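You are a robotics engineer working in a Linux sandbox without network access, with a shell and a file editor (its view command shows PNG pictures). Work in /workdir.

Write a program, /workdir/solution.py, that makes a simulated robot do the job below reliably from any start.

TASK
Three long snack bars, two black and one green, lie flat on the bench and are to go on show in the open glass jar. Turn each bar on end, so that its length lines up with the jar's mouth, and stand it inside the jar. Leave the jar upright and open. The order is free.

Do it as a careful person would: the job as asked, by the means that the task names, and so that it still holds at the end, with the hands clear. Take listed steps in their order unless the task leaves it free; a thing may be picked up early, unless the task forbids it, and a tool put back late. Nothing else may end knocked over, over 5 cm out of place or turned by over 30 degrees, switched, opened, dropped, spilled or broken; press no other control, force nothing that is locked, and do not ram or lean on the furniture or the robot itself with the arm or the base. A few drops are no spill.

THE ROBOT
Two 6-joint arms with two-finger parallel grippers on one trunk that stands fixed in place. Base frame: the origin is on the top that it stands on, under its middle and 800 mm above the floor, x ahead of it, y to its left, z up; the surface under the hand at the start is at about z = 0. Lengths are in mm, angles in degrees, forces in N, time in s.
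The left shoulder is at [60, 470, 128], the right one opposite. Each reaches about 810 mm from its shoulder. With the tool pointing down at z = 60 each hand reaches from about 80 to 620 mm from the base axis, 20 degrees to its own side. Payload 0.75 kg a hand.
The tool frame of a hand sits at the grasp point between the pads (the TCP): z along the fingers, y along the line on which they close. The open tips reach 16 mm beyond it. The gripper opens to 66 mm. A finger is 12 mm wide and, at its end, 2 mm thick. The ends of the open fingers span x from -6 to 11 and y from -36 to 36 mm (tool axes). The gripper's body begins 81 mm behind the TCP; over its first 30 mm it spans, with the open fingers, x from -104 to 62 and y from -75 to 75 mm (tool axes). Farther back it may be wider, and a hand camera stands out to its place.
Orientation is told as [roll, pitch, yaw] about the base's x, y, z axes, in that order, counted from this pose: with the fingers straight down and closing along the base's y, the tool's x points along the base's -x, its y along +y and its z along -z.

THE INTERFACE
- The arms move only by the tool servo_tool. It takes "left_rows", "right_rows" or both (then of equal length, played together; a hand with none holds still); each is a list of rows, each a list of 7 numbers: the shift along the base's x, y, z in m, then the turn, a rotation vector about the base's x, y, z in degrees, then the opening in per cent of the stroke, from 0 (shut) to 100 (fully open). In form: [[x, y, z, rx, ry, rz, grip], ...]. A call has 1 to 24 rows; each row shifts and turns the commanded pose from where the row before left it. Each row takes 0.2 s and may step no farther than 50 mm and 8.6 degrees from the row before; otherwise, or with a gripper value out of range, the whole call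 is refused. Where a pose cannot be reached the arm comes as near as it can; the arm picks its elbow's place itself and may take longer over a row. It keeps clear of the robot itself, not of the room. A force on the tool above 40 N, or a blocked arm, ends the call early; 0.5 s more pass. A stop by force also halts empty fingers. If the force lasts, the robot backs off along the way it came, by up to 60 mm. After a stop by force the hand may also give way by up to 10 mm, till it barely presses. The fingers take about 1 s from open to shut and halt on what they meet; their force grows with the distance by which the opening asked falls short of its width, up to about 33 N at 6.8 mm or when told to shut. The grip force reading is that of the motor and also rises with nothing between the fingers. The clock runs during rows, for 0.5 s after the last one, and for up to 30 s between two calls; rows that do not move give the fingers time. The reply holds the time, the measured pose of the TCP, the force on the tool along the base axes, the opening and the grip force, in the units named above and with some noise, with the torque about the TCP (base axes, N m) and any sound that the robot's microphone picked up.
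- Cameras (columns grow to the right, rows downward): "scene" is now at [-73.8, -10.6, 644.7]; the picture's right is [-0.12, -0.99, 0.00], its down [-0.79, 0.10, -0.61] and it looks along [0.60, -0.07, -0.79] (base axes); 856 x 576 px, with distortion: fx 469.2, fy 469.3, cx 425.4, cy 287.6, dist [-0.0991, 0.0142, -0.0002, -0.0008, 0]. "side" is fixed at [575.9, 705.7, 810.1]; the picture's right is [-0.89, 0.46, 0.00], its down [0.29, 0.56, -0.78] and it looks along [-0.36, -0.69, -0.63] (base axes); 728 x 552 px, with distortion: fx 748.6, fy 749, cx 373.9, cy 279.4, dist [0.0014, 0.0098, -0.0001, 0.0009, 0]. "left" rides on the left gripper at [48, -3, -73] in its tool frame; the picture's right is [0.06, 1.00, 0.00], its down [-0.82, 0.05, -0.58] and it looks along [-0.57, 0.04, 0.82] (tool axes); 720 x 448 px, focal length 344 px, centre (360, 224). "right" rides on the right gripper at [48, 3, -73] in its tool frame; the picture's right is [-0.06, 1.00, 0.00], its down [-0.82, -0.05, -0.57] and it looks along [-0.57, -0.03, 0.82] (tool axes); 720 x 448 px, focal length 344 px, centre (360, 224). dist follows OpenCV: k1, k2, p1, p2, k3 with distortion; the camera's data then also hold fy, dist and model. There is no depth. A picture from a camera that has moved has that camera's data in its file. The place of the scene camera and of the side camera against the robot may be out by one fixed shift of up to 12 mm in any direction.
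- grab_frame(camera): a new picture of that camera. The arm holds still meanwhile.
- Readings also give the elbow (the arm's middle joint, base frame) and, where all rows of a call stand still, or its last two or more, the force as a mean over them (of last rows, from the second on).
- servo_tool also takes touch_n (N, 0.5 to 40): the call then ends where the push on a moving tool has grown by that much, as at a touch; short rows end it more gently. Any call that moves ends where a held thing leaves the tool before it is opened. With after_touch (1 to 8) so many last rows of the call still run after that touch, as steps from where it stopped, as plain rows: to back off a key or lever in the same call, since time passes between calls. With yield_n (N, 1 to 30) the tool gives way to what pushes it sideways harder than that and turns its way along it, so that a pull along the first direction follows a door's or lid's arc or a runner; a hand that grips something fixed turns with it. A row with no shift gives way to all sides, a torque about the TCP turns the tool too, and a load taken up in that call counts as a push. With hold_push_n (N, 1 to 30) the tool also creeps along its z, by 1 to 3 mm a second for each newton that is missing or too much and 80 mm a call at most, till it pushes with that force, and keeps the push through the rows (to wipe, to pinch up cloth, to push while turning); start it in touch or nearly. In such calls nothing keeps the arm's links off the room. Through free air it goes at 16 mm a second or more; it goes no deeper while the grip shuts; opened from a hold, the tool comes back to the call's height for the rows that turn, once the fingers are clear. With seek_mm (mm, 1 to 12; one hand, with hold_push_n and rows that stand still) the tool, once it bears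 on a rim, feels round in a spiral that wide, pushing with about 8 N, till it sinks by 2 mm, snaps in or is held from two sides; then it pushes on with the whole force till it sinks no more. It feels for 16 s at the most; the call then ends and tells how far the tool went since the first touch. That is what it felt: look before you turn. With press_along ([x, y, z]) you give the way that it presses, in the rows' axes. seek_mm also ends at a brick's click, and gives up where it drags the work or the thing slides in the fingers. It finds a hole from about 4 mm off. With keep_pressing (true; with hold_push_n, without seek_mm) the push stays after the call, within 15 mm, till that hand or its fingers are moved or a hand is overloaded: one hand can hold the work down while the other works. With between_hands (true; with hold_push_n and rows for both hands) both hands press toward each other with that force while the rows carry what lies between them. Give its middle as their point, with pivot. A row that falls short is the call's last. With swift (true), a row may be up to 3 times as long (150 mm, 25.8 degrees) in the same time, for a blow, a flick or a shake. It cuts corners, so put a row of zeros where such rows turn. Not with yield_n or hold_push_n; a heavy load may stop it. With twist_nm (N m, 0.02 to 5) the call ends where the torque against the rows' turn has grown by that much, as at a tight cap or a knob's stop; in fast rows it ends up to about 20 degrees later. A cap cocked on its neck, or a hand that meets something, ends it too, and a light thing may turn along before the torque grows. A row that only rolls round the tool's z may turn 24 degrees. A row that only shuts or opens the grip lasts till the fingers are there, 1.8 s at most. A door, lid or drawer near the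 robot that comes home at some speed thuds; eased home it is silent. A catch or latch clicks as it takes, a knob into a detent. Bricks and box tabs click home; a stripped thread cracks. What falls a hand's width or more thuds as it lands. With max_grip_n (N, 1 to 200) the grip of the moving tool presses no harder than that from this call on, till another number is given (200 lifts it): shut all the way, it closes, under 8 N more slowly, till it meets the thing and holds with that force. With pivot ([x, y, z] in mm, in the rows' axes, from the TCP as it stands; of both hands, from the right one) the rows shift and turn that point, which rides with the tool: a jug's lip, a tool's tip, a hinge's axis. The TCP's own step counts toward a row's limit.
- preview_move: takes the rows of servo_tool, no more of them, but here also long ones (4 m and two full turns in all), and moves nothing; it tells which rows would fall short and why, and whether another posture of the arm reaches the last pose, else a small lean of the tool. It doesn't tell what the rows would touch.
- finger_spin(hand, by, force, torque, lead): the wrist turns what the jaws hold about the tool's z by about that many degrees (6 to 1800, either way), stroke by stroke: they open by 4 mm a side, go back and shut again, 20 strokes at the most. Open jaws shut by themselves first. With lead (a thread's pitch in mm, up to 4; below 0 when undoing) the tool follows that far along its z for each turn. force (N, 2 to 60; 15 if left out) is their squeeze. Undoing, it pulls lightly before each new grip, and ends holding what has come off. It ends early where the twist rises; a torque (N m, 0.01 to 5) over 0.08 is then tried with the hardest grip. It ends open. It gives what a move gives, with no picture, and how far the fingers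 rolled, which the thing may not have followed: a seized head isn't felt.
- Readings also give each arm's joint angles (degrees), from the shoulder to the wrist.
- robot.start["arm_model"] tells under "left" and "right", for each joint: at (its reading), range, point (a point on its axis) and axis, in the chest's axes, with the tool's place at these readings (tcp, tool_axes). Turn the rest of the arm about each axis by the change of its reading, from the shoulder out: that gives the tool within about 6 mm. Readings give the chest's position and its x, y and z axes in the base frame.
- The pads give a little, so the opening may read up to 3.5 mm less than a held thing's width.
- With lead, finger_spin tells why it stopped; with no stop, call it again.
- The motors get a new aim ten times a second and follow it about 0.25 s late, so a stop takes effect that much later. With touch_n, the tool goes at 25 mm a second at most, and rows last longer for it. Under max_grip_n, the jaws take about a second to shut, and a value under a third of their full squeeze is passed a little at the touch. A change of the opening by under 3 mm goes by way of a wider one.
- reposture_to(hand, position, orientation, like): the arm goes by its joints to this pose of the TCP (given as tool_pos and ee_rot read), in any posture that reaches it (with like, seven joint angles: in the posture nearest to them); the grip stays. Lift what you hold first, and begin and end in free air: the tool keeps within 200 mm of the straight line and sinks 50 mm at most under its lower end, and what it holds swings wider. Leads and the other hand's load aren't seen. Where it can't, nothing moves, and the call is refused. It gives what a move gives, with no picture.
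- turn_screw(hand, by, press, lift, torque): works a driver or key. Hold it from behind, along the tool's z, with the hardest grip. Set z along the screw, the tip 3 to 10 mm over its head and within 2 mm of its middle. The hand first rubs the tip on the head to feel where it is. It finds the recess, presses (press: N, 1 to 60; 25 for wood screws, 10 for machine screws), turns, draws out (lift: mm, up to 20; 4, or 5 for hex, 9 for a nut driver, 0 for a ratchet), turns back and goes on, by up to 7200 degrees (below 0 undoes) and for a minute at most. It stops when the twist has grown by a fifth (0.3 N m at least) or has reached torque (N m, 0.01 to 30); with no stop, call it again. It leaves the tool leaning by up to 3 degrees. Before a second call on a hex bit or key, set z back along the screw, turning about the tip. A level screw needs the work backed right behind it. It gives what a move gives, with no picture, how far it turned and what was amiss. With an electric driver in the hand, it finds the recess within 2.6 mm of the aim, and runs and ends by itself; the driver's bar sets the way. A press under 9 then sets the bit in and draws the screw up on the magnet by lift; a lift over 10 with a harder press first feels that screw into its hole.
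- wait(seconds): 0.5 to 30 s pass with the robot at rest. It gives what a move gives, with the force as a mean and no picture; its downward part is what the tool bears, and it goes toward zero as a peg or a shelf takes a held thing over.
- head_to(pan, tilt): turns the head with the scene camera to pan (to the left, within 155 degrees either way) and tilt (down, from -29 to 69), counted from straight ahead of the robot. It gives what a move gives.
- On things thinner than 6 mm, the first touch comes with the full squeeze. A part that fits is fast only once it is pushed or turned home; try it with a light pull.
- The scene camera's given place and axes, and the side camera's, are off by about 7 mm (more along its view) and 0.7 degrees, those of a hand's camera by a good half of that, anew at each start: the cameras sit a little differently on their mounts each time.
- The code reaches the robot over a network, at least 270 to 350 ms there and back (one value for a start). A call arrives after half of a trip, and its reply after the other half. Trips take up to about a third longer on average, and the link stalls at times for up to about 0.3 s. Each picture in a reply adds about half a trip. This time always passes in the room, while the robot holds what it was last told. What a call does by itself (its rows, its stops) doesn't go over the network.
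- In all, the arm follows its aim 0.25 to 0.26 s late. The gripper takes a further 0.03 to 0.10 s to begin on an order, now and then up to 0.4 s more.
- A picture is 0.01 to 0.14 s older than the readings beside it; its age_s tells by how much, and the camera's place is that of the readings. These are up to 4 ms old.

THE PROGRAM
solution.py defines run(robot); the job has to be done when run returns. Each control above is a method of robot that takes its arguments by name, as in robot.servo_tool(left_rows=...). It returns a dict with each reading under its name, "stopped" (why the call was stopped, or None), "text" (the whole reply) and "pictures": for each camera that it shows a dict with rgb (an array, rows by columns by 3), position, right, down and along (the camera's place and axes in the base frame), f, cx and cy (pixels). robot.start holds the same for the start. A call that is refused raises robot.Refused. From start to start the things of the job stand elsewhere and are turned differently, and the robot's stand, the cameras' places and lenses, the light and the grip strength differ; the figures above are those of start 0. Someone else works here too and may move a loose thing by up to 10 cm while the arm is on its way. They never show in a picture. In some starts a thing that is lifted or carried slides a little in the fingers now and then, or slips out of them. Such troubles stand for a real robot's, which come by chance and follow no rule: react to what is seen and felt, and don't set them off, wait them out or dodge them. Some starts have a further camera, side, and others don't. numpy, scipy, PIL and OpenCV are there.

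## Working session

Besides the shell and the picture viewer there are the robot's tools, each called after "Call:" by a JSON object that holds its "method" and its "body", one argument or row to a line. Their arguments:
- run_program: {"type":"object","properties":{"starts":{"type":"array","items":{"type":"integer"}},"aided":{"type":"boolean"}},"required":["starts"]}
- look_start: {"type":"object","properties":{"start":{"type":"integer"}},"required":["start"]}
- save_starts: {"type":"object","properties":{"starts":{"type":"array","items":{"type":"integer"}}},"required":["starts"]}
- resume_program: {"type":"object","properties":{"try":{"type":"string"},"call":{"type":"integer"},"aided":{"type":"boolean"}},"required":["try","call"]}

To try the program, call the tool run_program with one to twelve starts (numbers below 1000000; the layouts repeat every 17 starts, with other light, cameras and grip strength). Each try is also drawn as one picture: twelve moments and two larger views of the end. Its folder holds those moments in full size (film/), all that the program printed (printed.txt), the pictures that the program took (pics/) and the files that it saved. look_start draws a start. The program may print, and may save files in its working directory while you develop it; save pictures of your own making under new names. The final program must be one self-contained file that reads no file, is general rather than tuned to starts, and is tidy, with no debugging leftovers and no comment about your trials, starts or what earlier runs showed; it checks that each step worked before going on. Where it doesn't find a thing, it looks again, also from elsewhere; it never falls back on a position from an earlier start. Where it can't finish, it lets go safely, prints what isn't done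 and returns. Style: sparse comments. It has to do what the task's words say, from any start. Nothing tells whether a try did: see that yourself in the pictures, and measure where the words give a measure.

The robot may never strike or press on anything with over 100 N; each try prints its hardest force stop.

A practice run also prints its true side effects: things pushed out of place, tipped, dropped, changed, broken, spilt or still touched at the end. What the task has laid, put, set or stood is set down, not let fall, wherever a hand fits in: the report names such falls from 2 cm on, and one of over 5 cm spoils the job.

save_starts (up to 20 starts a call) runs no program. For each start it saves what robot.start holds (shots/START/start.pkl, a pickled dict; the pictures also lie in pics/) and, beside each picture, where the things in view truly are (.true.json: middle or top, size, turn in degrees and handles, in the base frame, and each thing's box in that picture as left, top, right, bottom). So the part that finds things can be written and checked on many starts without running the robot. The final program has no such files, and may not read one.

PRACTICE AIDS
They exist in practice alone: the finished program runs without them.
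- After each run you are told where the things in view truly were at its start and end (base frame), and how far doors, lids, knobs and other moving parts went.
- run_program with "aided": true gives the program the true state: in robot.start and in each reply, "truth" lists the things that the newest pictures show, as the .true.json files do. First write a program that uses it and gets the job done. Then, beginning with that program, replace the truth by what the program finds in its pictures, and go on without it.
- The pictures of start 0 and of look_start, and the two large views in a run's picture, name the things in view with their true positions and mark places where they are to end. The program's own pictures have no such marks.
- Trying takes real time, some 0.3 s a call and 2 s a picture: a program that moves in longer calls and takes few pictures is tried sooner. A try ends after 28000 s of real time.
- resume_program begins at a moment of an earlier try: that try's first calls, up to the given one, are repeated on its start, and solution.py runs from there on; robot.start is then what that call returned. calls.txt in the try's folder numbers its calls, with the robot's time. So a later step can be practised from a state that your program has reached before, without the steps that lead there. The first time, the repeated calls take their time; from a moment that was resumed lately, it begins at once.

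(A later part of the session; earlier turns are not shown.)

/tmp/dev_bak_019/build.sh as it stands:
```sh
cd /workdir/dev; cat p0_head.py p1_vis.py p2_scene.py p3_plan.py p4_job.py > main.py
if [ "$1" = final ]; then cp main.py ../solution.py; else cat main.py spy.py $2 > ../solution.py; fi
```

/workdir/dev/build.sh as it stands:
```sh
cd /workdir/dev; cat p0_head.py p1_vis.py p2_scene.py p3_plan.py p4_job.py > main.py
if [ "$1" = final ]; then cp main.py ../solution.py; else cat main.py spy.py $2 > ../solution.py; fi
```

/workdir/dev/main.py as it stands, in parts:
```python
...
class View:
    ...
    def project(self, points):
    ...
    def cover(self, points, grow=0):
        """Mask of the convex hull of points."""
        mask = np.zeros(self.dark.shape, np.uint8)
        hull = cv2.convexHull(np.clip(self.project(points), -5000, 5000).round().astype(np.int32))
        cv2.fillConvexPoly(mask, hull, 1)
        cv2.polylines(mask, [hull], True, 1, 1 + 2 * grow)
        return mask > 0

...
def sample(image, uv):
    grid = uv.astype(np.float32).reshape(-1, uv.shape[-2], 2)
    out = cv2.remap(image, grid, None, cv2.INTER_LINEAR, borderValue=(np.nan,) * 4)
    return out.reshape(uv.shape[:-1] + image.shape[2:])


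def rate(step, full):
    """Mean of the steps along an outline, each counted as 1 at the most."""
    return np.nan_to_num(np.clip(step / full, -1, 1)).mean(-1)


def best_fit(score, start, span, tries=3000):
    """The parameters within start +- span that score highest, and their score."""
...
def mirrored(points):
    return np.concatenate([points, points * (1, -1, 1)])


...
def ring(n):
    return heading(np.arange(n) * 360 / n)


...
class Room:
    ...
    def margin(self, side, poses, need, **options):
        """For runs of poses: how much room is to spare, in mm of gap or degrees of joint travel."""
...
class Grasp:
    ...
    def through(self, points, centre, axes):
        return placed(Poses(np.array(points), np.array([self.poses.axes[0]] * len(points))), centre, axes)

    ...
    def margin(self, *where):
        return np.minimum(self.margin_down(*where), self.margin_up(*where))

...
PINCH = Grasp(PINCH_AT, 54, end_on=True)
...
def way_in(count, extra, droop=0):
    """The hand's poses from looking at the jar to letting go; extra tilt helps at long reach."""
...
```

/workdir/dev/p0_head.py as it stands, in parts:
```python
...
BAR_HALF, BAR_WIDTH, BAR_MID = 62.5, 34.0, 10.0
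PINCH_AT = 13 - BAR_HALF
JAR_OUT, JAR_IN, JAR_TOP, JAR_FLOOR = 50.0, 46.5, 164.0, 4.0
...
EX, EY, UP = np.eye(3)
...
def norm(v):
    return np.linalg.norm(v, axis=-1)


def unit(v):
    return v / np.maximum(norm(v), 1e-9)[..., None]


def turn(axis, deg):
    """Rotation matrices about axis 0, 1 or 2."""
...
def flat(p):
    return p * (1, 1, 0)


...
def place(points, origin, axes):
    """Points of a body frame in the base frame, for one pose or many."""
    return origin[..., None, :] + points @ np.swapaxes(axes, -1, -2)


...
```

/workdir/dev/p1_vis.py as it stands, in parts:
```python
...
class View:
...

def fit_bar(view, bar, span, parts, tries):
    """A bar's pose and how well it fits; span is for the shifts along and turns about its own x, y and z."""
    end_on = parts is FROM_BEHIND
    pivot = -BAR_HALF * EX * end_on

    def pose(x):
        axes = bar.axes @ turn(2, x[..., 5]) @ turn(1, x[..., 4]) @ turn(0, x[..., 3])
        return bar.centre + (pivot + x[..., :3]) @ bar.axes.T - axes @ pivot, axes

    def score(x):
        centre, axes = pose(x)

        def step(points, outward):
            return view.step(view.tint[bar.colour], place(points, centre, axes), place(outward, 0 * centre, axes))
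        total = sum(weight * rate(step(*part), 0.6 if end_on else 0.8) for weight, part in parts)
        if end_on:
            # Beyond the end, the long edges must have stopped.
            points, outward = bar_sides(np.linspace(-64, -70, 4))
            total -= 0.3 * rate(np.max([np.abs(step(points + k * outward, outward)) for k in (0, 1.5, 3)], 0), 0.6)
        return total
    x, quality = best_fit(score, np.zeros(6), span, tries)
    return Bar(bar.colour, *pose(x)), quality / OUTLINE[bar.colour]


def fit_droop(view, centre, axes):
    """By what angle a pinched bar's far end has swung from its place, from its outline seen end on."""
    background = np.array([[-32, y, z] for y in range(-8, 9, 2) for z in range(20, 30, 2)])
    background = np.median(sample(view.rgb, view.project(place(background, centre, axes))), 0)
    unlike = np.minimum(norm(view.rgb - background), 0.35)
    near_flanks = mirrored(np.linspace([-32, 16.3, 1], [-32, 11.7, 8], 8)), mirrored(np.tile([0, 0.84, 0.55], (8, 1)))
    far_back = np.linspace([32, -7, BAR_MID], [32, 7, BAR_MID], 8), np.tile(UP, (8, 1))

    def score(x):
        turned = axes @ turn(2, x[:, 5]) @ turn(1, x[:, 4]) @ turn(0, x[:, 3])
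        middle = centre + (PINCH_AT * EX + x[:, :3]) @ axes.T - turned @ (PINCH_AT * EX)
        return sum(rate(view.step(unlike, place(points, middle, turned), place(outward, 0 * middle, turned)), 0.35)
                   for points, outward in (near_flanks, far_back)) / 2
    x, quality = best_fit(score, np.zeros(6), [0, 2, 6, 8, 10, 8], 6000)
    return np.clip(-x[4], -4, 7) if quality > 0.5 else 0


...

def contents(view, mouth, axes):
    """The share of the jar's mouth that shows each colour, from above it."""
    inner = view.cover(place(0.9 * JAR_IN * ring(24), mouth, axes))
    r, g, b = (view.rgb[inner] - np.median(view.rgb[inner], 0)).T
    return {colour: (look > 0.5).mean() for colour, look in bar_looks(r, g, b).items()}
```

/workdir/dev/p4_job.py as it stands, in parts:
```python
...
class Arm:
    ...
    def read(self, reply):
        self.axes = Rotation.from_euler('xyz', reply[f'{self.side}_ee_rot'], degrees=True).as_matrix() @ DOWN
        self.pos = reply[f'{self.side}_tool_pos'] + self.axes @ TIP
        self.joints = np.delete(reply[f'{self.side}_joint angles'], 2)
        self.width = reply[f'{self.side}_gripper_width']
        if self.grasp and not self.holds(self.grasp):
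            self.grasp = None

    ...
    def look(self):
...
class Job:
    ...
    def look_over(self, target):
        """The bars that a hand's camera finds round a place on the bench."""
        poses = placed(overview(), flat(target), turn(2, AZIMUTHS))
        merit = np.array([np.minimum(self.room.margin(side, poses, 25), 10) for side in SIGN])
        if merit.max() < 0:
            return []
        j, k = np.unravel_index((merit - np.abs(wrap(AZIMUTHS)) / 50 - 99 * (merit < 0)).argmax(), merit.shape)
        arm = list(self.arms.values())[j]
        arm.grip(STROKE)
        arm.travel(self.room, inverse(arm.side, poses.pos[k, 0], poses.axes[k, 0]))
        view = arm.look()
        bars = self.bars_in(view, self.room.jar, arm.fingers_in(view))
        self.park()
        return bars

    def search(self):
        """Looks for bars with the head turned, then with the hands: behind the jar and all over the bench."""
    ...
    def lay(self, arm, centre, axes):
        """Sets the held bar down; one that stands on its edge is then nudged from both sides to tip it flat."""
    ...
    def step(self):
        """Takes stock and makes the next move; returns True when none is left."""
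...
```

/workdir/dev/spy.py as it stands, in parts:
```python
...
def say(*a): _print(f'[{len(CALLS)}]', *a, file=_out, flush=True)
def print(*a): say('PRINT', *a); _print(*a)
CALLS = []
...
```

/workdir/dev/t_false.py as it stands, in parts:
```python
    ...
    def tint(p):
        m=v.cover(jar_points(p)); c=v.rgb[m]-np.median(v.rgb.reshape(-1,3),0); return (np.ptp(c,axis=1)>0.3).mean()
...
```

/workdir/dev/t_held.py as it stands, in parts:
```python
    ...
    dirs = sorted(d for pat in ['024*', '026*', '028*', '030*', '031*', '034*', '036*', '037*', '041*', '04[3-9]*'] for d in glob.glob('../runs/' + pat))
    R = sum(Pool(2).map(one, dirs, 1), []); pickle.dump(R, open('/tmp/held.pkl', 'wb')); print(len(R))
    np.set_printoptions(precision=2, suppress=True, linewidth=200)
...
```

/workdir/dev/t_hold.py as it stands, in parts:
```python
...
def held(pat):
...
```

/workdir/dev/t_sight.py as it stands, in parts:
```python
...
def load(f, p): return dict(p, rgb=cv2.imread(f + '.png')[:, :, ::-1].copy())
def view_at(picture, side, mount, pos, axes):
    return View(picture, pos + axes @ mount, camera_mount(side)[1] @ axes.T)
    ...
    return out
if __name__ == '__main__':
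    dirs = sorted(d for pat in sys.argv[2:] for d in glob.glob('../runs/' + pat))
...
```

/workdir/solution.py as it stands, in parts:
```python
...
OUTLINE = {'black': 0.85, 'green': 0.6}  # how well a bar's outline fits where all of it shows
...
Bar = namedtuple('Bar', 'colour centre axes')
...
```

View /tmp/z.png

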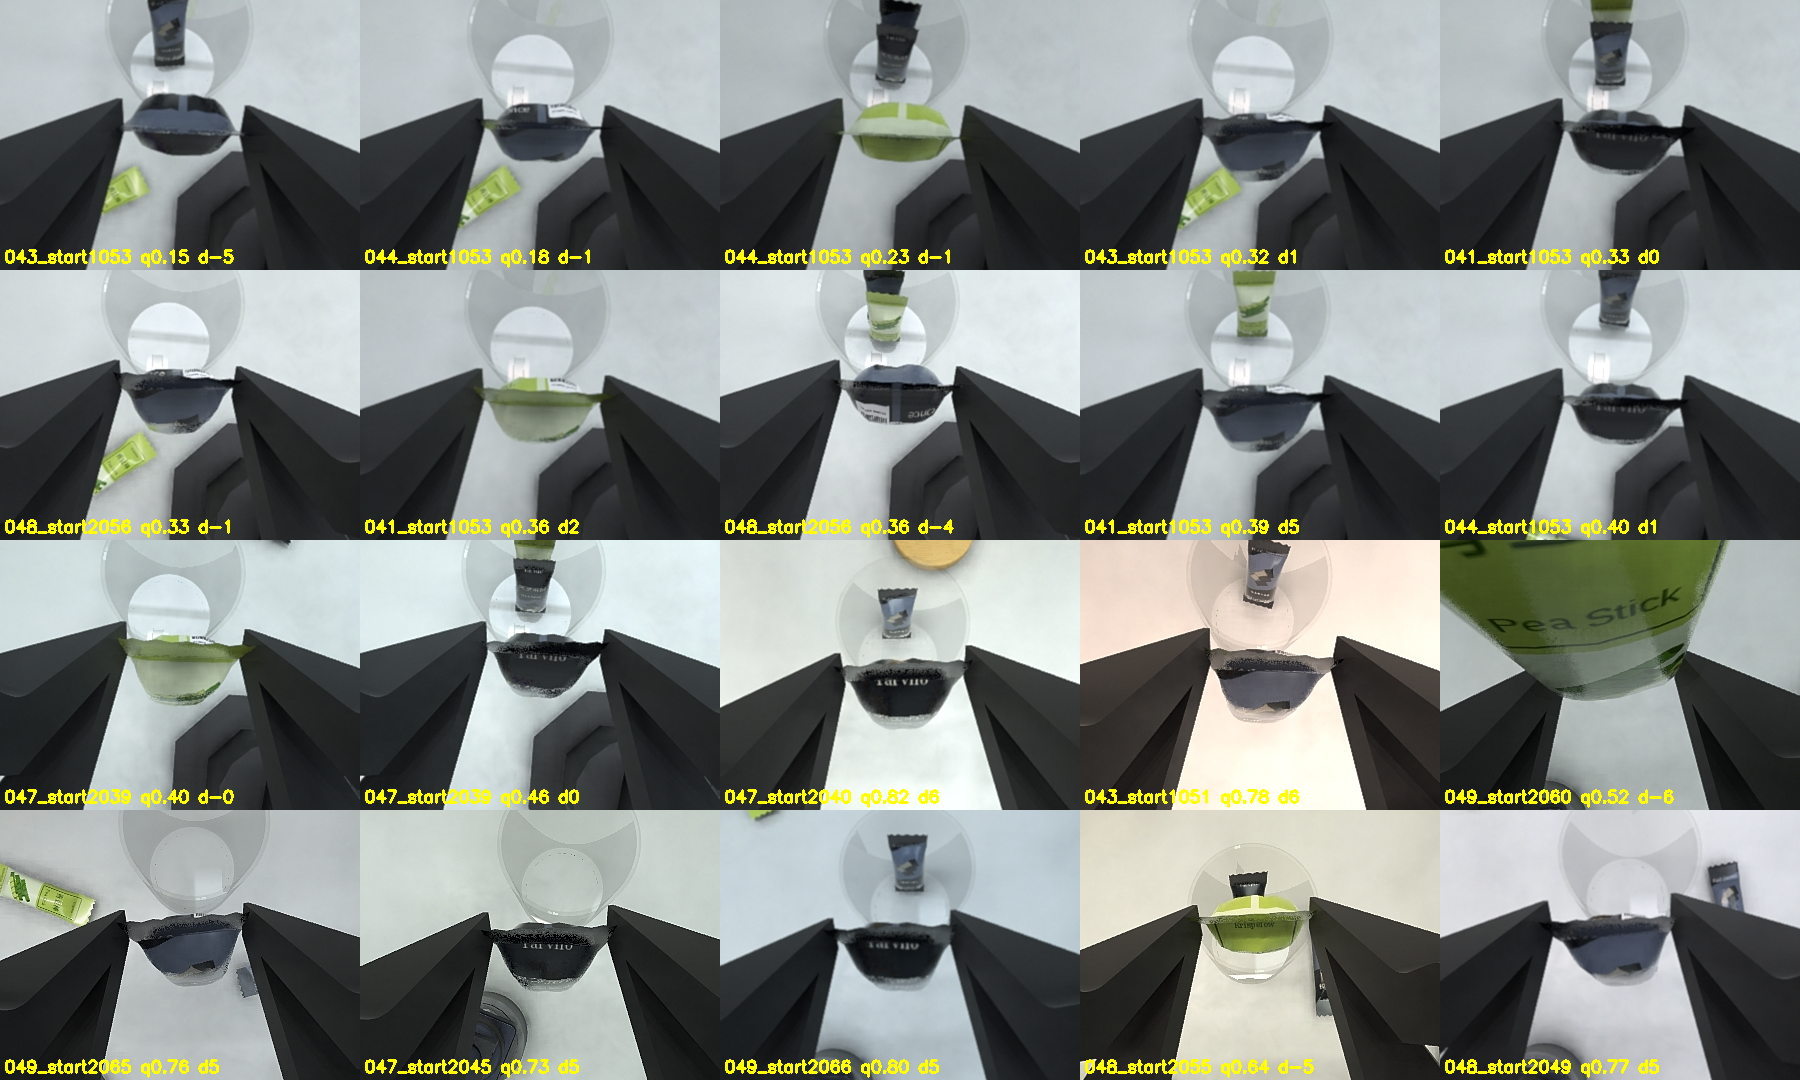

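```bash
cd /workdir/dev && cat > t_held2.py <<'EOF'
from t_sight import *
np.set_printoptions(precision=2, suppress=True, linewidth=200)
R = pickle.load(open('/tmp/held.pkl', 'rb'))
bad = [r for r in R if '2060/pics/025' in r['f']][0]
for k in ('034', '043', '052'): R.append(dict(bad, f=bad['f'].replace('025', k)))
def droop(view, centre, axes):
    background = np.array([[-32, y, z] for y in range(-14, 15, 2) for z in range(20, 30, 2)])
    background = np.quantile(sample(view.rgb, view.project(place(background, centre, axes))), 0.8, 0)
    unlike = np.minimum(norm(view.rgb - background.astype(np.float32)), 0.35)
    near_flanks = mirrored(np.linspace([-32, 16.3, 1], [-32, 11.7, 8], 8)), mirrored(np.tile([0, 0.84, 0.55], (8, 1)))
    far_back = np.linspace([32, -7, BAR_MID], [32, 7, BAR_MID], 8), np.tile(UP, (8, 1))
    def parts(x):
        turned = axes @ turn(2, x[:, 5]) @ turn(1, x[:, 4]) @ turn(0, x[:, 3])
        middle = centre + (PINCH_AT * EX + x[:, :3]) @ axes.T - turned @ (PINCH_AT * EX)
        return [rate(view.step(unlike, place(points, middle, turned), place(outward, 0 * middle, turned)), 0.35) for points, outward in (near_flanks, far_back)]
    x, quality = best_fit(lambda x: sum(parts(x)) / 2, np.zeros(6), [0, 2, 6, 8, 10, 8], 6000)
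    return x, quality
def one(r):
    pos, hand = way_in(0, 0)
    view = view_at(load(r['f'], r['p']), r['side'], r['mount'], pos[0], hand[0])
    inner = view.rgb[view.cover(JAR_OUT * ring(24))] - np.quantile(view.rgb, 0.85, (0, 1))
    x, q = droop(view, pos[0] + hand[0] @ PINCH.load.pos, hand[0] @ PINCH.load.axes)
    return np.median(norm(inner)), np.quantile(norm(inner), .25), (norm(inner) > 1).mean(), q, r['fit'][1], -x[4], -r['fit'][0][4]
if __name__ == '__main__':
    A = np.array(Pool(2).map(one, R))
    for i in np.argsort(-A[:, 0])[:10]: print(R[i]['f'][8:], A[i])
    print()
    for i in np.argsort(A[:, 3])[:12]: print(R[i]['f'][8:], A[i])
    ok = (A[:, 4] > .55); print('droop change', (A[ok, 5] - A[ok, 6]).mean(), (A[ok, 5] - A[ok, 6]).std(), np.sort(np.abs(A[ok, 5] - A[ok, 6]))[-6:], 'q', (A[ok, 3] - A[ok, 4]).mean())
    print(A[~ok][:, 3:])
EOF
time python3 t_held2.py; python3 - <<'EOF'
import cv2, numpy as np
im=np.log(cv2.imread('/workdir/runs/047_start2039/pics/008_left.png').astype(np.float32)+8)
d=np.linalg.norm(im[0:70,355:415]-np.quantile(im,.85,(0,1)),axis=-1); print('black bar close up', np.quantile(d,[.1,.25,.5]))
EOF
```

```text
049_start2060/pics/034_right [ 1.6   1.23  0.86  0.57  0.52 -5.71 -5.98]
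049_start2060/pics/052_right [ 1.48  1.28  0.89  0.46  0.52 -5.05 -5.98]
049_start2060/pics/025_right [ 1.47  1.27  0.86  0.54  0.52 -6.46 -5.98]
049_start2060/pics/043_right [ 1.47  1.29  0.86  0.55  0.52 -5.64 -5.98]
045_start1107/pics/276_right [ 0.45  0.34  0.19  0.71  0.72 -0.1   0.  ]
043_start1051/pics/167_left [0.4  0.27 0.2  0.67 0.71 0.84 1.6 ]
045_start1107/pics/130_right [0.4  0.3  0.22 0.8  0.84 0.98 1.09]
045_start1032/pics/132_right [0.39 0.29 0.26 0.85 0.85 2.73 2.55]
044_start1037/pics/156_right [0.39 0.23 0.18 0.65 0.69 1.41 1.19]
047_start2042/pics/219_right [0.39 0.29 0.17 0.66 0.73 1.44 1.52]

049_start2060/pics/052_right [ 1.48  1.28  0.89  0.46  0.52 -5.05 -5.98]
049_start2060/pics/025_right [ 1.47  1.27  0.86  0.54  0.52 -6.46 -5.98]
049_start2060/pics/043_right [ 1.47  1.29  0.86  0.55  0.52 -5.64 -5.98]
048_start2055/pics/185_right [0.06 0.02 0.23 0.56 0.61 2.54 2.51]
049_start2060/pics/034_right [ 1.6   1.23  0.86  0.57  0.52 -5.71 -5.98]
048_start2055/pics/129_right [ 0.05  0.02  0.15  0.59  0.64 -4.77 -4.85]
041_start1053/pics/138_left [0.2  0.12 0.24 0.61 0.33 1.62 0.25]
044_start2024/pics/211_right [ 0.14  0.07  0.15  0.61  0.69 -3.41 -3.4 ]
048_start2056/pics/022_left [ 0.17  0.09  0.1   0.62  0.33  1.79 -0.56]
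043_start1053/pics/018_left [0.18 0.12 0.04 0.64 0.32 4.56 1.07]
044_start1037/pics/156_right [0.39 0.23 0.18 0.65 0.69 1.41 1.19]
049_start2062/pics/021_left [0.1  0.05 0.05 0.65 0.64 0.77 0.95]
droop change 0.02181798958001564 0.2836055686392397 [0.6  0.66 0.74 0.76 0.78 2.61] q 0.013558846135293283
[[ 0.76  0.36  1.92  2.34]
 [ 0.67  0.39  4.85  4.52]
 [ 0.61  0.33  1.62  0.25]
 [ 0.64  0.32  4.56  1.07]
 [ 0.68  0.15 -2.91 -5.27]
 [ 0.71  0.52  0.78  0.57]
 [ 0.68  0.18 -1.18 -1.37]
 [ 0.66  0.4   2.3   1.03]
 [ 0.74  0.23 -2.19 -1.43]
 [ 0.77  0.54  3.22  3.41]
 [ 0.67  0.4   2.23 -0.17]
 [ 0.71  0.47 -0.92 -2.19]
 [ 0.71  0.46  0.96  0.32]
 [ 0.62  0.33  1.79 -0.56]
 [ 0.74  0.54  1.25  1.05]
 [ 0.79  0.36 -2.36 -4.39]
 [ 0.54  0.52 -6.46 -5.98]
 [ 0.57  0.52 -5.71 -5.98]
 [ 0.55  0.52 -5.64 -5.98]
 [ 0.46  0.52 -5.05 -5.98]]
black bar close up [0.97190883 1.20909858 1.76460803]
real	0m11.514s
user	0m21.676s
sys	0m0.571s
```

```bash
cd /workdir/dev && python3 - <<'EOF'
def sub(f, a, b):
    s = open(f).read(); assert s.count(a) == 1, (f, a); open(f, 'w').write(s.replace(a, b))
sub('p1_vis.py', '''def fit_bar(view, bar, span, parts, tries):''', '''def back_shows(view, bar):
    """Whether a bar seen end on has its back where it should; if not, its far end was taken for the near one."""
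    back = np.array([[x, y, BAR_MID] for x in range(-30, 31, 5) for y in range(-8, 9, 2)])
    bench = mirrored(np.array([[x, y, -BAR_MID] for x in range(-70, -19, 5) for y in (28, 34)]))
    back, bench = (sample(view.tint[bar.colour], view.project(place(p, bar.centre, bar.axes))) for p in (back, bench))
    bench = bench[np.isfinite(bench)]
    return bench.size > 0 and rate(back - np.quantile(bench, 0.25), 0.4) > 0.25


def fit_bar(view, bar, span, parts, tries):''')
sub('p1_vis.py', '''    return Bar(bar.colour, *pose(x)), quality / OUTLINE[bar.colour]
''', '''    seen = Bar(bar.colour, *pose(x))
    return seen, 0 if end_on and not back_shows(view, seen) else quality / OUTLINE[bar.colour]
''')
sub('p1_vis.py', '''for y in range(-8, 9, 2) for z in range(20, 30, 2)])
    background = np.median(sample(view.rgb, view.project(place(background, centre, axes))), 0)
    unlike = np.minimum(norm(view.rgb - background), 0.35)
''', '''for y in range(-14, 15, 2) for z in range(20, 30, 2)])
    background = np.quantile(sample(view.rgb, view.project(place(background, centre, axes))), 0.8, 0)
    unlike = np.minimum(norm(view.rgb - background.astype(np.float32)), 0.35)
''')
sub('p1_vis.py', '''def contents(view, mouth, axes):''', '''def mouth_hidden(view, mouth):
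    """Whether something covers the jar's mouth, through which the light bench shows otherwise."""
    inner = view.rgb[view.cover(mouth + JAR_OUT * ring(24))]
    return np.quantile(norm(inner - np.quantile(view.rgb, 0.85, (0, 1))), 0.25) > 0.8


def contents(view, mouth, axes):''')
sub('p4_job.py', '''        view = arm.look()
        droop = ''', '''        view = arm.look()
        if mouth_hidden(view, mouth):
            print(f'the {arm.bar.colour} bar does not hang upright and is laid back')
            self.failed.append(self.trying)
            return self.lay(arm, arm.bar.centre, arm.bar.axes)
        droop = ''')
EOF
sh build.sh final && diff final_v5.py ../solution.py; awk 'length>120' ../solution.py
cat > e_wrong.py <<'EOF'

_back = back_shows
def back_shows(view, bar):
    ok = _back(view, bar); say('  back_shows', ok)
    return ok or len(CALLS) < 15
EOF
sh build.sh dev e_wrong.py
```

```text
225a226,234
> def back_shows(view, bar):
>     """Whether a bar seen end on has its back where it should; if not, its far end was taken for the near one."""
>     back = np.array([[x, y, BAR_MID] for x in range(-30, 31, 5) for y in range(-8, 9, 2)])
>     bench = mirrored(np.array([[x, y, -BAR_MID] for x in range(-70, -19, 5) for y in (28, 34)]))
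>     back, bench = (sample(view.tint[bar.colour], view.project(place(p, bar.centre, bar.axes))) for p in (back, bench))
>     bench = bench[np.isfinite(bench)]
>     return bench.size > 0 and rate(back - np.quantile(bench, 0.25), 0.4) > 0.25
> 
> 
247c256,257
<     return Bar(bar.colour, *pose(x)), quality / OUTLINE[bar.colour]
---
>     seen = Bar(bar.colour, *pose(x))
>     return seen, 0 if end_on and not back_shows(view, seen) else quality / OUTLINE[bar.colour]
252,254c262,264
<     background = np.array([[-32, y, z] for y in range(-8, 9, 2) for z in range(20, 30, 2)])
<     background = np.median(sample(view.rgb, view.project(place(background, centre, axes))), 0)
<     unlike = np.minimum(norm(view.rgb - background), 0.35)
---
>     background = np.array([[-32, y, z] for y in range(-14, 15, 2) for z in range(20, 30, 2)])
>     background = np.quantile(sample(view.rgb, view.project(place(background, centre, axes))), 0.8, 0)
>     unlike = np.minimum(norm(view.rgb - background.astype(np.float32)), 0.35)
338a349,354
> def mouth_hidden(view, mouth):
>     """Whether something covers the jar's mouth, through which the light bench shows otherwise."""
>     inner = view.rgb[view.cover(mouth + JAR_OUT * ring(24))]
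>     return np.quantile(norm(inner - np.quantile(view.rgb, 0.85, (0, 1))), 0.25) > 0.8
> 
> 
1172a1189,1192
>         if mouth_hidden(view, mouth):
>             print(f'the {arm.bar.colour} bar does not hang upright and is laid back')
>             self.failed.append(self.trying)
>             return self.lay(arm, arm.bar.centre, arm.bar.axes)
```

Call:
{"method": "run_program", "body": {
  "starts": [2060]
}}

```text
start 2060: the program ran to its end; ended at 275 s after 131 calls; force stops 0; side effects: none; picture: runs/050_start2060/film.png
truly, at the start (base frame, mm): sesame bar middle [126.0, -337.0, 10.0], turned 52.0 degrees; glass storage jar middle [206.0, -105.0, 82.0], turned 22.0 degrees; pea stick pack middle [313.0, 64.0, 10.0], turned -147.0 degrees; sesame bar middle [342.0, -365.0, 10.0], turned 147.0 degrees; sweet scoop middle [300.0, 411.0, 21.0], turned 2.0 degrees; ink pad middle [606.0, 375.0, 438.0], turned -90.0 degrees; green tub lid middle [230.0, 276.0, 64.0], turned -90.0 degrees; purple tub lid middle [370.0, 276.0, 64.0], turned -90.0 degrees; tongs middle [326.0, 590.0, 15.0], turned 0.0 degrees; shop scale middle [370.0, -630.0, 210.0], turned -90.0 degrees; tub with the green lid middle [230.0, 276.0, 33.0], turned -90.0 degrees; tub with the purple lid middle [370.0, 276.0, 33.0], turned -90.0 degrees; spray bottle middle [440.0, 750.0, 135.0], turned 0.0 degrees; shop scale tare button middle [226.0, -690.0, 64.0], slid to -0.0 (shut 0.0, open 2.0); tub with the white lid middle [606.0, 220.0, 463.0], turned -90.0 degrees; white tub lid middle [606.0, 220.0, 494.0], turned -90.0 degrees
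truly, at the end (base frame, mm): sesame bar middle [238.0, -105.0, 67.0], turned -90.0 degrees; glass storage jar middle [208.0, -105.0, 82.0], turned 23.0 degrees; pea stick pack middle [217.0, -104.0, 67.0], turned -90.0 degrees; sesame bar middle [197.0, -122.0, 66.0], turned 116.0 degrees; sweet scoop middle [300.0, 411.0, 21.0], turned 2.0 degrees; shop scale middle [370.0, -630.0, 210.0], turned -90.0 degrees; ink pad middle [606.0, 375.0, 438.0], turned -90.0 degrees; green tub lid middle [230.0, 276.0, 64.0], turned -90.0 degrees; purple tub lid middle [370.0, 276.0, 64.0], turned -90.0 degrees; tongs middle [326.0, 590.0, 15.0], turned 0.0 degrees; shop scale tare button middle [226.0, -690.0, 64.0], slid to -0.0 (shut 0.0, open 2.0); tub with the green lid middle [230.0, 276.0, 33.0], turned -90.0 degrees; tub with the purple lid middle [370.0, 276.0, 33.0], turned -90.0 degrees; spray bottle middle [440.0, 750.0, 135.0], turned 0.0 degrees; tub with the white lid middle [606.0, 220.0, 463.0], turned -90.0 degrees; white tub lid middle [606.0, 220.0, 494.0], turned -90.0 degrees
truly, parts that move: shop scale tare button slides from 0 (shut) to 2 (open) mm: -0 at the start, -0 to -0 on the way, -0 at the end; top drawer slides from 0 (shut) to 695 (open) mm: 0 at the start, 0 to 0 on the way, 0 at the end; left bench cupboard door turns from 0 (shut) to 108 (open) degrees: 0 at the start, 0 to 0 on the way, 0 at the end
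the black bar is not seen where it was
```

```bash
cd /workdir && cut -c1-200 runs/050_start2060/out.txt | head -90
```

```text
[3]   find_jar [204.9 -99.9   0. ] 0.96
[3]   find_bars [(0.94, 'b', [340.0, -366.0]), (0.92, 'g', [310.0, 66.0]), (0.9, 'b', [126.0, -337.0])]
[3] SURVEY [204.9 -99.9   0. ] [('b', 340, -366, 57), ('g', 310, 66, 123), ('b', 126, -337, 142)] inside 0
[3] TAKE right black [ 126. -337.] -38
[7]   back_shows True
[7]   fit_bar [-7.2 -2.3 -6.4] [-5.6  3.8  0.4] 1.06
[9]   back_shows True
[9]   fit_bar [ 3.7 -0.8  3.6] [ 1.  -4.  -0.6] 0.98
[11]   grip 0 33.2 [  84.3 -307.     5.5] [0.6, 0.5, 3.1]
[12] STAND right 0.0
[16]   droop 2.7
[16]   fit_jar [-1.4 -0.1  2.9] 0.75 
[16]   lean [0.3 0.1 0. ] 0.75
[19]   fit_jar [ 0.8 -2.1 -1.3] 0.67 
[19]   lean [-0.7  0.7 -0. ] 0.64
[23]   fit_jar [-0.8 -0.8 -1.3] 0.61 
[23]   lean [0.9 0.4 0. ] 0.51
[26]   fit_jar [0.3 0.4 0.9] 0.66 
[26]   lean [0.7 0.4 0. ] 0.37
[29]   released from 
[29]   grip 39.0 37.7 [ 238.8 -102.   131.3] [0.4, 1.1, 1.6]
[30]   released from 
[30]   grip 34.2 36.4 [ 238.3 -102.1  130.9] [0.7, 1.5, 2.4]
[33]   released from 
[33]   grip 39.0 39.4 [ 239.1 -101.6  137.6] [0.1, 4.5, -1.7]
[37]   fit_jar [0.2 2.4 2.5] 0.72 
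[37]   contents {'black': 0.141, 'green': 0.0}
[40]   find_jar [206.8 -99.9  -0. ] 0.95
[40]   find_bars [(0.94, 'b', [340.0, -366.0]), (0.92, 'g', [310.0, 66.0]), (0.66, 'b', [262.0, -111.0])]
[40] SURVEY [206.8 -99.9  -0. ] [('b', 340, -366, 57), ('g', 310, 66, 123)] inside 1
[40] TAKE right green [310.  66.] 123
[44]   back_shows True
[44]   fit_bar [-5.  -4.1 -1.9] [-2.1  2.3 -0.2] 1.18
[46]   back_shows True
[46]   fit_bar [ 1.3 -0.1  3.1] [ 0.  -3.2 -0.6] 1.09
[48]   grip 0 33.6 [339.   22.3   4.7] [-13.2, -11.0, 4.6]
[49] STAND right 0.0
[52]   droop 2.2
[52]   fit_jar [-2.7  0.1  2.2] 0.8 
[52]   lean [0.6 0.9 0. ] 0.68
[54]   fit_jar [-0.2 -1.3 -1.4] 0.77 
[54]   lean [-1.2  0.4 -0. ] 0.55
[57]   fit_jar [ 0.2 -0.4 -1.4] 0.82 
[57]   lean [ 0.3 -0.2 -0. ] 0.61
[60]   fit_jar [-0.3 -0.5  0.6] 0.75 
[60]   lean [1.  0.4 0. ] 0.62
[63]   released from 
[63]   grip 39.0 39.3 [ 222.2 -103.4  139. ] [1.0, 1.6, 1.5]
[67]   fit_jar [0.6 2.  3.5] 0.75 
[67]   contents {'black': 0.04, 'green': 0.176}
[70]   find_jar [207.2 -99.7  -0. ] 0.96
[70]   find_bars [(0.94, 'b', [340.0, -366.0]), (0.55, 'g', [262.0, -114.0])]
[70] SURVEY [207.2 -99.7  -0. ] [('b', 340, -366, 57)] inside 2
[70] TAKE right black [ 340. -366.] 57 0 -5 66.0
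[74]   fit_bar [ 5.6 -0.2 -2.9] [-5.6 -2.2  0.4] 0.82
[78] STOP touch
[79]   grip 0 32.9 [ 341.5 -361.5    0.8] [-7.9, -1.3, -0.3]
[80] LAY [ 410. -360.   10.] 150
[85] STOP touch
[89]   find_jar [207.3 -99.7  -0. ] 0.95
[89]   find_bars [(0.97, 'b', [412.0, -359.0]), (0.56, 'g', [262.0, -114.0])]
[89] SURVEY [207.3 -99.7  -0. ] [('b', 412, -359, 149)] inside 2
[89] TAKE right black [ 412. -359.] -31
[93]   back_shows True
[93]   fit_bar [ 31.8 -29.9  13.6] [ -0.5   7.9 -11.7] 0.8
[93] PRINT the black bar is not seen where it was
[96]   find_jar [207.1 -99.7   0. ] 0.95
[96]   find_bars [(0.78, 'b', [457.0, -426.0]), (0.56, 'g', [262.0, -114.0])]
[96] SURVEY [207.1 -99.7   0. ] [('b', 457, -426, 150)] inside 2
[96] TAKE right black [ 457. -426.] -30
[100]   back_shows True
[100]   fit_bar [-9.1  0.2 -5.2] [1.7 5.1 0.4] 0.87
[103]   back_shows True
[103]   fit_bar [ 3.1 -0.9  2.7] [-0.5 -3.9 -0.3] 0.85
[106]   grip 0 33.3 [ 408.3 -399.     4.5] [1.7, 0.9, 4.0]
[108] STAND right 0.0
[113]   droop 3.8
[113]   fit_jar [-2.9 -0.3  1.1] 0.73 
[113]   lean [ 0.4 -0.1 -0. ] 0.49
[115]   fit_jar [-0.3 -0.9 -0.3] 0.66 
[115]   lean [-1.4 -0.2  0. ] 0.38
[118]   fit_jar [-0.  -0.3 -1. ] 0.9 
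[118]   lean [1.  0.7 0. ] 0.41
[121]   fit_jar [-0.5 -0.6  0.2] 0.93 
[121]   lean [1.  0.3 0. ] 0.51
[124]   released from 
[124]   grip 39.0 39.1 [ 199.3 -102.3  152.1] [1.1, 1.2, -0.5]
[128]   fit_jar [0.8 1.9 2.6] 0.74 
[128]   contents {'black': 0.136, 'green': 0.16}
[131]   find_jar [207.4 -99.6   0. ] 0.95
```

View /workdir/runs/050_start2060/film.png

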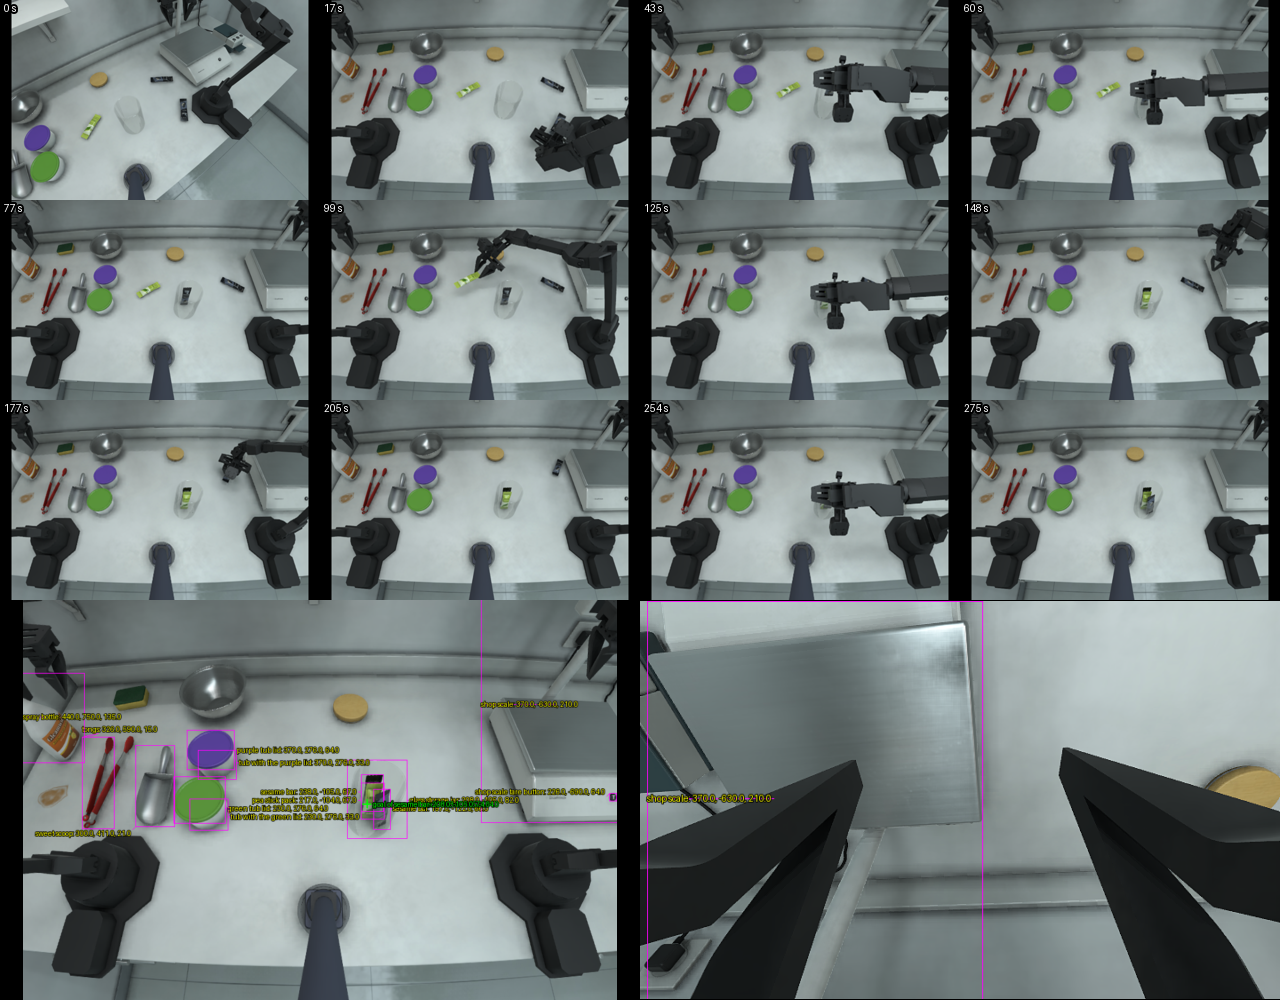

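```bash
cd /workdir/dev && cat > e_wrong.py <<'EOF'

N = Counter()
_take, _fit, _back, _hid = Job.take, fit_bar, back_shows, mouth_hidden
def take(job, arm, bar, axes, grasp):
    if grasp is PINCH:
        N[bar.colour] += 1; say('TEST', bar.colour, N[bar.colour])
        if N[bar.colour] == 1:
            wrong = bar._replace(centre=bar.centre + 100 * axes[:, 0])
            way = PINCH.through(PINCH.poses.pos[:2], wrong.centre, axes)
            if job.room.margin(arm.side, way, 12, without=[bar]) > 0:
                job.room.bars = [wrong if b is bar else b for b in job.room.bars]; bar = wrong; say('  belief shifted')
            else: N[bar.colour] += 1
    return _take(job, arm, bar, axes, grasp)
Job.take = take
def fit_bar(view, bar, span, parts, tries):
    seen, q = _fit(view, bar, span, parts, tries)
    if tries == 8000 and N[bar.colour] == 2:
        say('  far end forced'); seen = seen._replace(centre=seen.centre + 97 * unit(flat(seen.axes[:, 0])))
    return seen, q
def back_shows(view, bar):
    ok = _back(view, bar); say('  back_shows', ok); return ok
def mouth_hidden(view, mouth):
    inner = view.rgb[view.cover(mouth + JAR_OUT * ring(24))]
    say('  hidden', round(float(np.quantile(norm(inner - np.quantile(view.rgb, 0.85, (0, 1))), 0.25)), 2)); return _hid(view, mouth)
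EOF
sh build.sh dev e_wrong.py
```

```text
(no output)
```

Call:
{"method": "run_program", "body": {
  "starts": [2060,2049,2064],
  "aided": true
}}

```text
start 2060: the program ran to its end; ended at 329 s after 157 calls; force stops 0; side effects: none; picture: runs/051_start2060/film.png
truly, at the start (base frame, mm): sesame bar middle [126.0, -337.0, 10.0], turned 52.0 degrees; glass storage jar middle [206.0, -105.0, 82.0], turned 22.0 degrees; pea stick pack middle [313.0, 64.0, 10.0], turned -147.0 degrees; sesame bar middle [342.0, -365.0, 10.0], turned 147.0 degrees; sweet scoop middle [300.0, 411.0, 21.0], turned 2.0 degrees; ink pad middle [606.0, 375.0, 438.0], turned -90.0 degrees; green tub lid middle [230.0, 276.0, 64.0], turned -90.0 degrees; purple tub lid middle [370.0, 276.0, 64.0], turned -90.0 degrees; tongs middle [326.0, 590.0, 15.0], turned 0.0 degrees; shop scale middle [370.0, -630.0, 210.0], turned -90.0 degrees; tub with the green lid middle [230.0, 276.0, 33.0], turned -90.0 degrees; tub with the purple lid middle [370.0, 276.0, 33.0], turned -90.0 degrees; spray bottle middle [440.0, 750.0, 135.0], turned 0.0 degrees; shop scale tare button middle [226.0, -690.0, 64.0], slid to -0.0 (shut 0.0, open 2.0); tub with the white lid middle [606.0, 220.0, 463.0], turned -90.0 degrees; white tub lid middle [606.0, 220.0, 494.0], turned -90.0 degrees
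truly, at the end (base frame, mm): sesame bar middle [215.0, -105.0, 67.0], turned -88.0 degrees; glass storage jar middle [205.0, -104.0, 82.0], turned 21.0 degrees; pea stick pack middle [235.0, -102.0, 67.0], turned -88.0 degrees; sesame bar middle [195.0, -122.0, 67.0], turned 109.0 degrees; sweet scoop middle [300.0, 411.0, 21.0], turned 2.0 degrees; shop scale middle [370.0, -630.0, 210.0], turned -90.0 degrees; ink pad middle [606.0, 375.0, 438.0], turned -90.0 degrees; green tub lid middle [230.0, 276.0, 64.0], turned -90.0 degrees; purple tub lid middle [370.0, 276.0, 64.0], turned -90.0 degrees; tongs middle [326.0, 590.0, 15.0], turned 0.0 degrees; tub with the green lid middle [230.0, 276.0, 33.0], turned -90.0 degrees; tub with the purple lid middle [370.0, 276.0, 33.0], turned -90.0 degrees; shop scale tare button middle [226.0, -690.0, 64.0], slid to -0.0 (shut 0.0, open 2.0); spray bottle middle [440.0, 750.0, 135.0], turned 0.0 degrees; tub with the white lid middle [606.0, 220.0, 463.0], turned -90.0 degrees; white tub lid middle [606.0, 220.0, 494.0], turned -90.0 degrees
truly, parts that move: shop scale tare button slides from 0 (shut) to 2 (open) mm: -0 at the start, -0 to -0 on the way, -0 at the end; spray bottle trigger turns from 0 (shut) to 20 (open) degrees: -0 at the start, -0 to -0 on the way, -0 at the end; top drawer slides from 0 (shut) to 695 (open) mm: 0 at the start, 0 to 0 on the way, 0 at the end; left bench cupboard door turns from 0 (shut) to 108 (open) degrees: 0 at the start, 0 to 0 on the way, 0 at the end
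the green bar is not seen where it was
the green bar is not seen where it was
the right arm does not get where it should

start 2049: the program ran to its end; ended at 534 s after 223 calls; force stops 0; side effects: none; picture: runs/051_start2049/film.png
truly, at the start (base frame, mm): sesame bar middle [187.0, -222.0, 10.0], turned 98.0 degrees; glass storage jar middle [213.0, -105.0, 82.0], turned 18.0 degrees; pea stick pack middle [394.0, 85.0, 10.0], turned 109.0 degrees; sesame bar middle [390.0, -298.0, 10.0], turned -86.0 degrees; sweet scoop middle [300.0, 413.0, 21.0], turned 2.0 degrees; purple tub lid middle [370.0, 278.0, 64.0], turned -90.0 degrees; green tub lid middle [230.0, 278.0, 64.0], turned -90.0 degrees; tongs middle [326.0, 640.0, 15.0], turned 0.0 degrees; tub with the purple lid middle [370.0, 278.0, 33.0], turned -90.0 degrees; tub with the green lid middle [230.0, 278.0, 33.0], turned -90.0 degrees; shop scale middle [370.0, -580.0, 210.0], turned -90.0 degrees; spray bottle middle [440.0, 800.0, 135.0], turned 0.0 degrees; steel mixing bowl middle [580.0, 308.0, 40.0], turned -90.0 degrees; shop scale tare button middle [226.0, -640.0, 64.0], slid to -0.0 (shut 0.0, open 2.0)
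truly, at the end (base frame, mm): sesame bar middle [203.0, -107.0, 67.0], turned -61.0 degrees; glass storage jar middle [213.0, -104.0, 82.0], turned 18.0 degrees; pea stick pack middle [223.0, -100.0, 67.0], turned -65.0 degrees; sesame bar middle [241.0, -91.0, 67.0], turned -65.0 degrees; shop scale middle [370.0, -580.0, 210.0], turned -90.0 degrees; shop scale tare button middle [226.0, -640.0, 64.0], slid to -0.0 (shut 0.0, open 2.0); sweet scoop middle [300.0, 413.0, 21.0], turned 2.0 degrees; purple tub lid middle [370.0, 278.0, 64.0], turned -90.0 degrees; green tub lid middle [230.0, 278.0, 64.0], turned -90.0 degrees; tongs middle [326.0, 640.0, 15.0], turned 0.0 degrees; tub with the purple lid middle [370.0, 278.0, 33.0], turned -90.0 degrees; tub with the green lid middle [230.0, 278.0, 33.0], turned -90.0 degrees; power key of the label printer middle [280.0, -832.0, 89.0], slid to -0.0 (shut 0.0, open 2.0); spray bottle middle [440.0, 800.0, 135.0], turned 0.0 degrees; steel mixing bowl middle [580.0, 308.0, 40.0], turned -90.0 degrees
truly, parts that move: shop scale tare button slides from 0 (shut) to 2 (open) mm: -0 at the start, -0 to -0 on the way, -0 at the end; power key of the label printer slides from 0 (shut) to 2 (open) mm: -0 at the start, -0 to -0 on the way, -0 at the end; spray bottle trigger turns from 0 (shut) to 20 (open) degrees: -0 at the start, -0 to -0 on the way, -0 at the end
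the black bar is not seen where it was
the black bar does not hang upright and is laid back
the black bar is not seen where it was
the green bar is not seen where it was
the green bar does not hang upright and is laid back

start 2064: the program ran to its end; ended at 338 s after 161 calls; force stops 0; side effects: none; picture: runs/051_start2064/film.png
truly, at the start (base frame, mm): sesame bar middle [302.0, -176.0, 10.0], turned -82.0 degrees; glass storage jar middle [347.0, -39.0, 82.0], turned -15.0 degrees; pea stick pack middle [301.0, 180.0, 10.0], turned -45.0 degrees; sesame bar middle [322.0, -255.0, 10.0], turned 104.0 degrees; purple tub lid middle [370.0, 354.0, 64.0], turned -90.0 degrees; green tub lid middle [230.0, 354.0, 64.0], turned -90.0 degrees; sweet scoop middle [300.0, 489.0, 21.0], turned 2.0 degrees; tub with the purple lid middle [370.0, 354.0, 33.0], turned -90.0 degrees; tub with the green lid middle [230.0, 354.0, 33.0], turned -90.0 degrees; tub with the white lid middle [606.0, 320.0, 463.0], turned -90.0 degrees; white tub lid middle [606.0, 320.0, 494.0], turned -90.0 degrees; tongs middle [326.0, 690.0, 15.0], turned 0.0 degrees; steel mixing bowl middle [580.0, 384.0, 40.0], turned -90.0 degrees; shop scale middle [370.0, -530.0, 210.0], turned -90.0 degrees
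truly, at the end (base frame, mm): sesame bar middle [375.0, -38.0, 67.0], turned 89.0 degrees; glass storage jar middle [345.0, -37.0, 82.0], turned -18.0 degrees; pea stick pack middle [344.0, -38.0, 61.0], turned 89.0 degrees; sesame bar middle [317.0, -34.0, 66.0], turned -91.0 degrees; shop scale middle [370.0, -530.0, 210.0], turned -90.0 degrees; purple tub lid middle [370.0, 354.0, 64.0], turned -90.0 degrees; green tub lid middle [230.0, 354.0, 64.0], turned -90.0 degrees; shop scale tare button middle [226.0, -590.0, 64.0], slid to -0.0 (shut 0.0, open 2.0); sweet scoop middle [300.0, 489.0, 21.0], turned 2.0 degrees; tub with the purple lid middle [370.0, 354.0, 33.0], turned -90.0 degrees; tub with the green lid middle [230.0, 354.0, 33.0], turned -90.0 degrees; tub with the white lid middle [606.0, 320.0, 463.0], turned -90.0 degrees; white tub lid middle [606.0, 320.0, 494.0], turned -90.0 degrees; tongs middle [326.0, 690.0, 15.0], turned 0.0 degrees; power key of the label printer middle [280.0, -782.0, 89.0], slid to -0.0 (shut 0.0, open 2.0); steel mixing bowl middle [580.0, 384.0, 40.0], turned -90.0 degrees
truly, parts that move: shop scale tare button slides from 0 (shut) to 2 (open) mm: -0 at the start, -0 to -0 on the way, -0 at the end; power key of the label printer slides from 0 (shut) to 2 (open) mm: -0 at the start, -0 to -0 on the way, -0 at the end
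the black bar is not seen where it was
the black bar is not seen where it was
the green bar is not seen where it was
```

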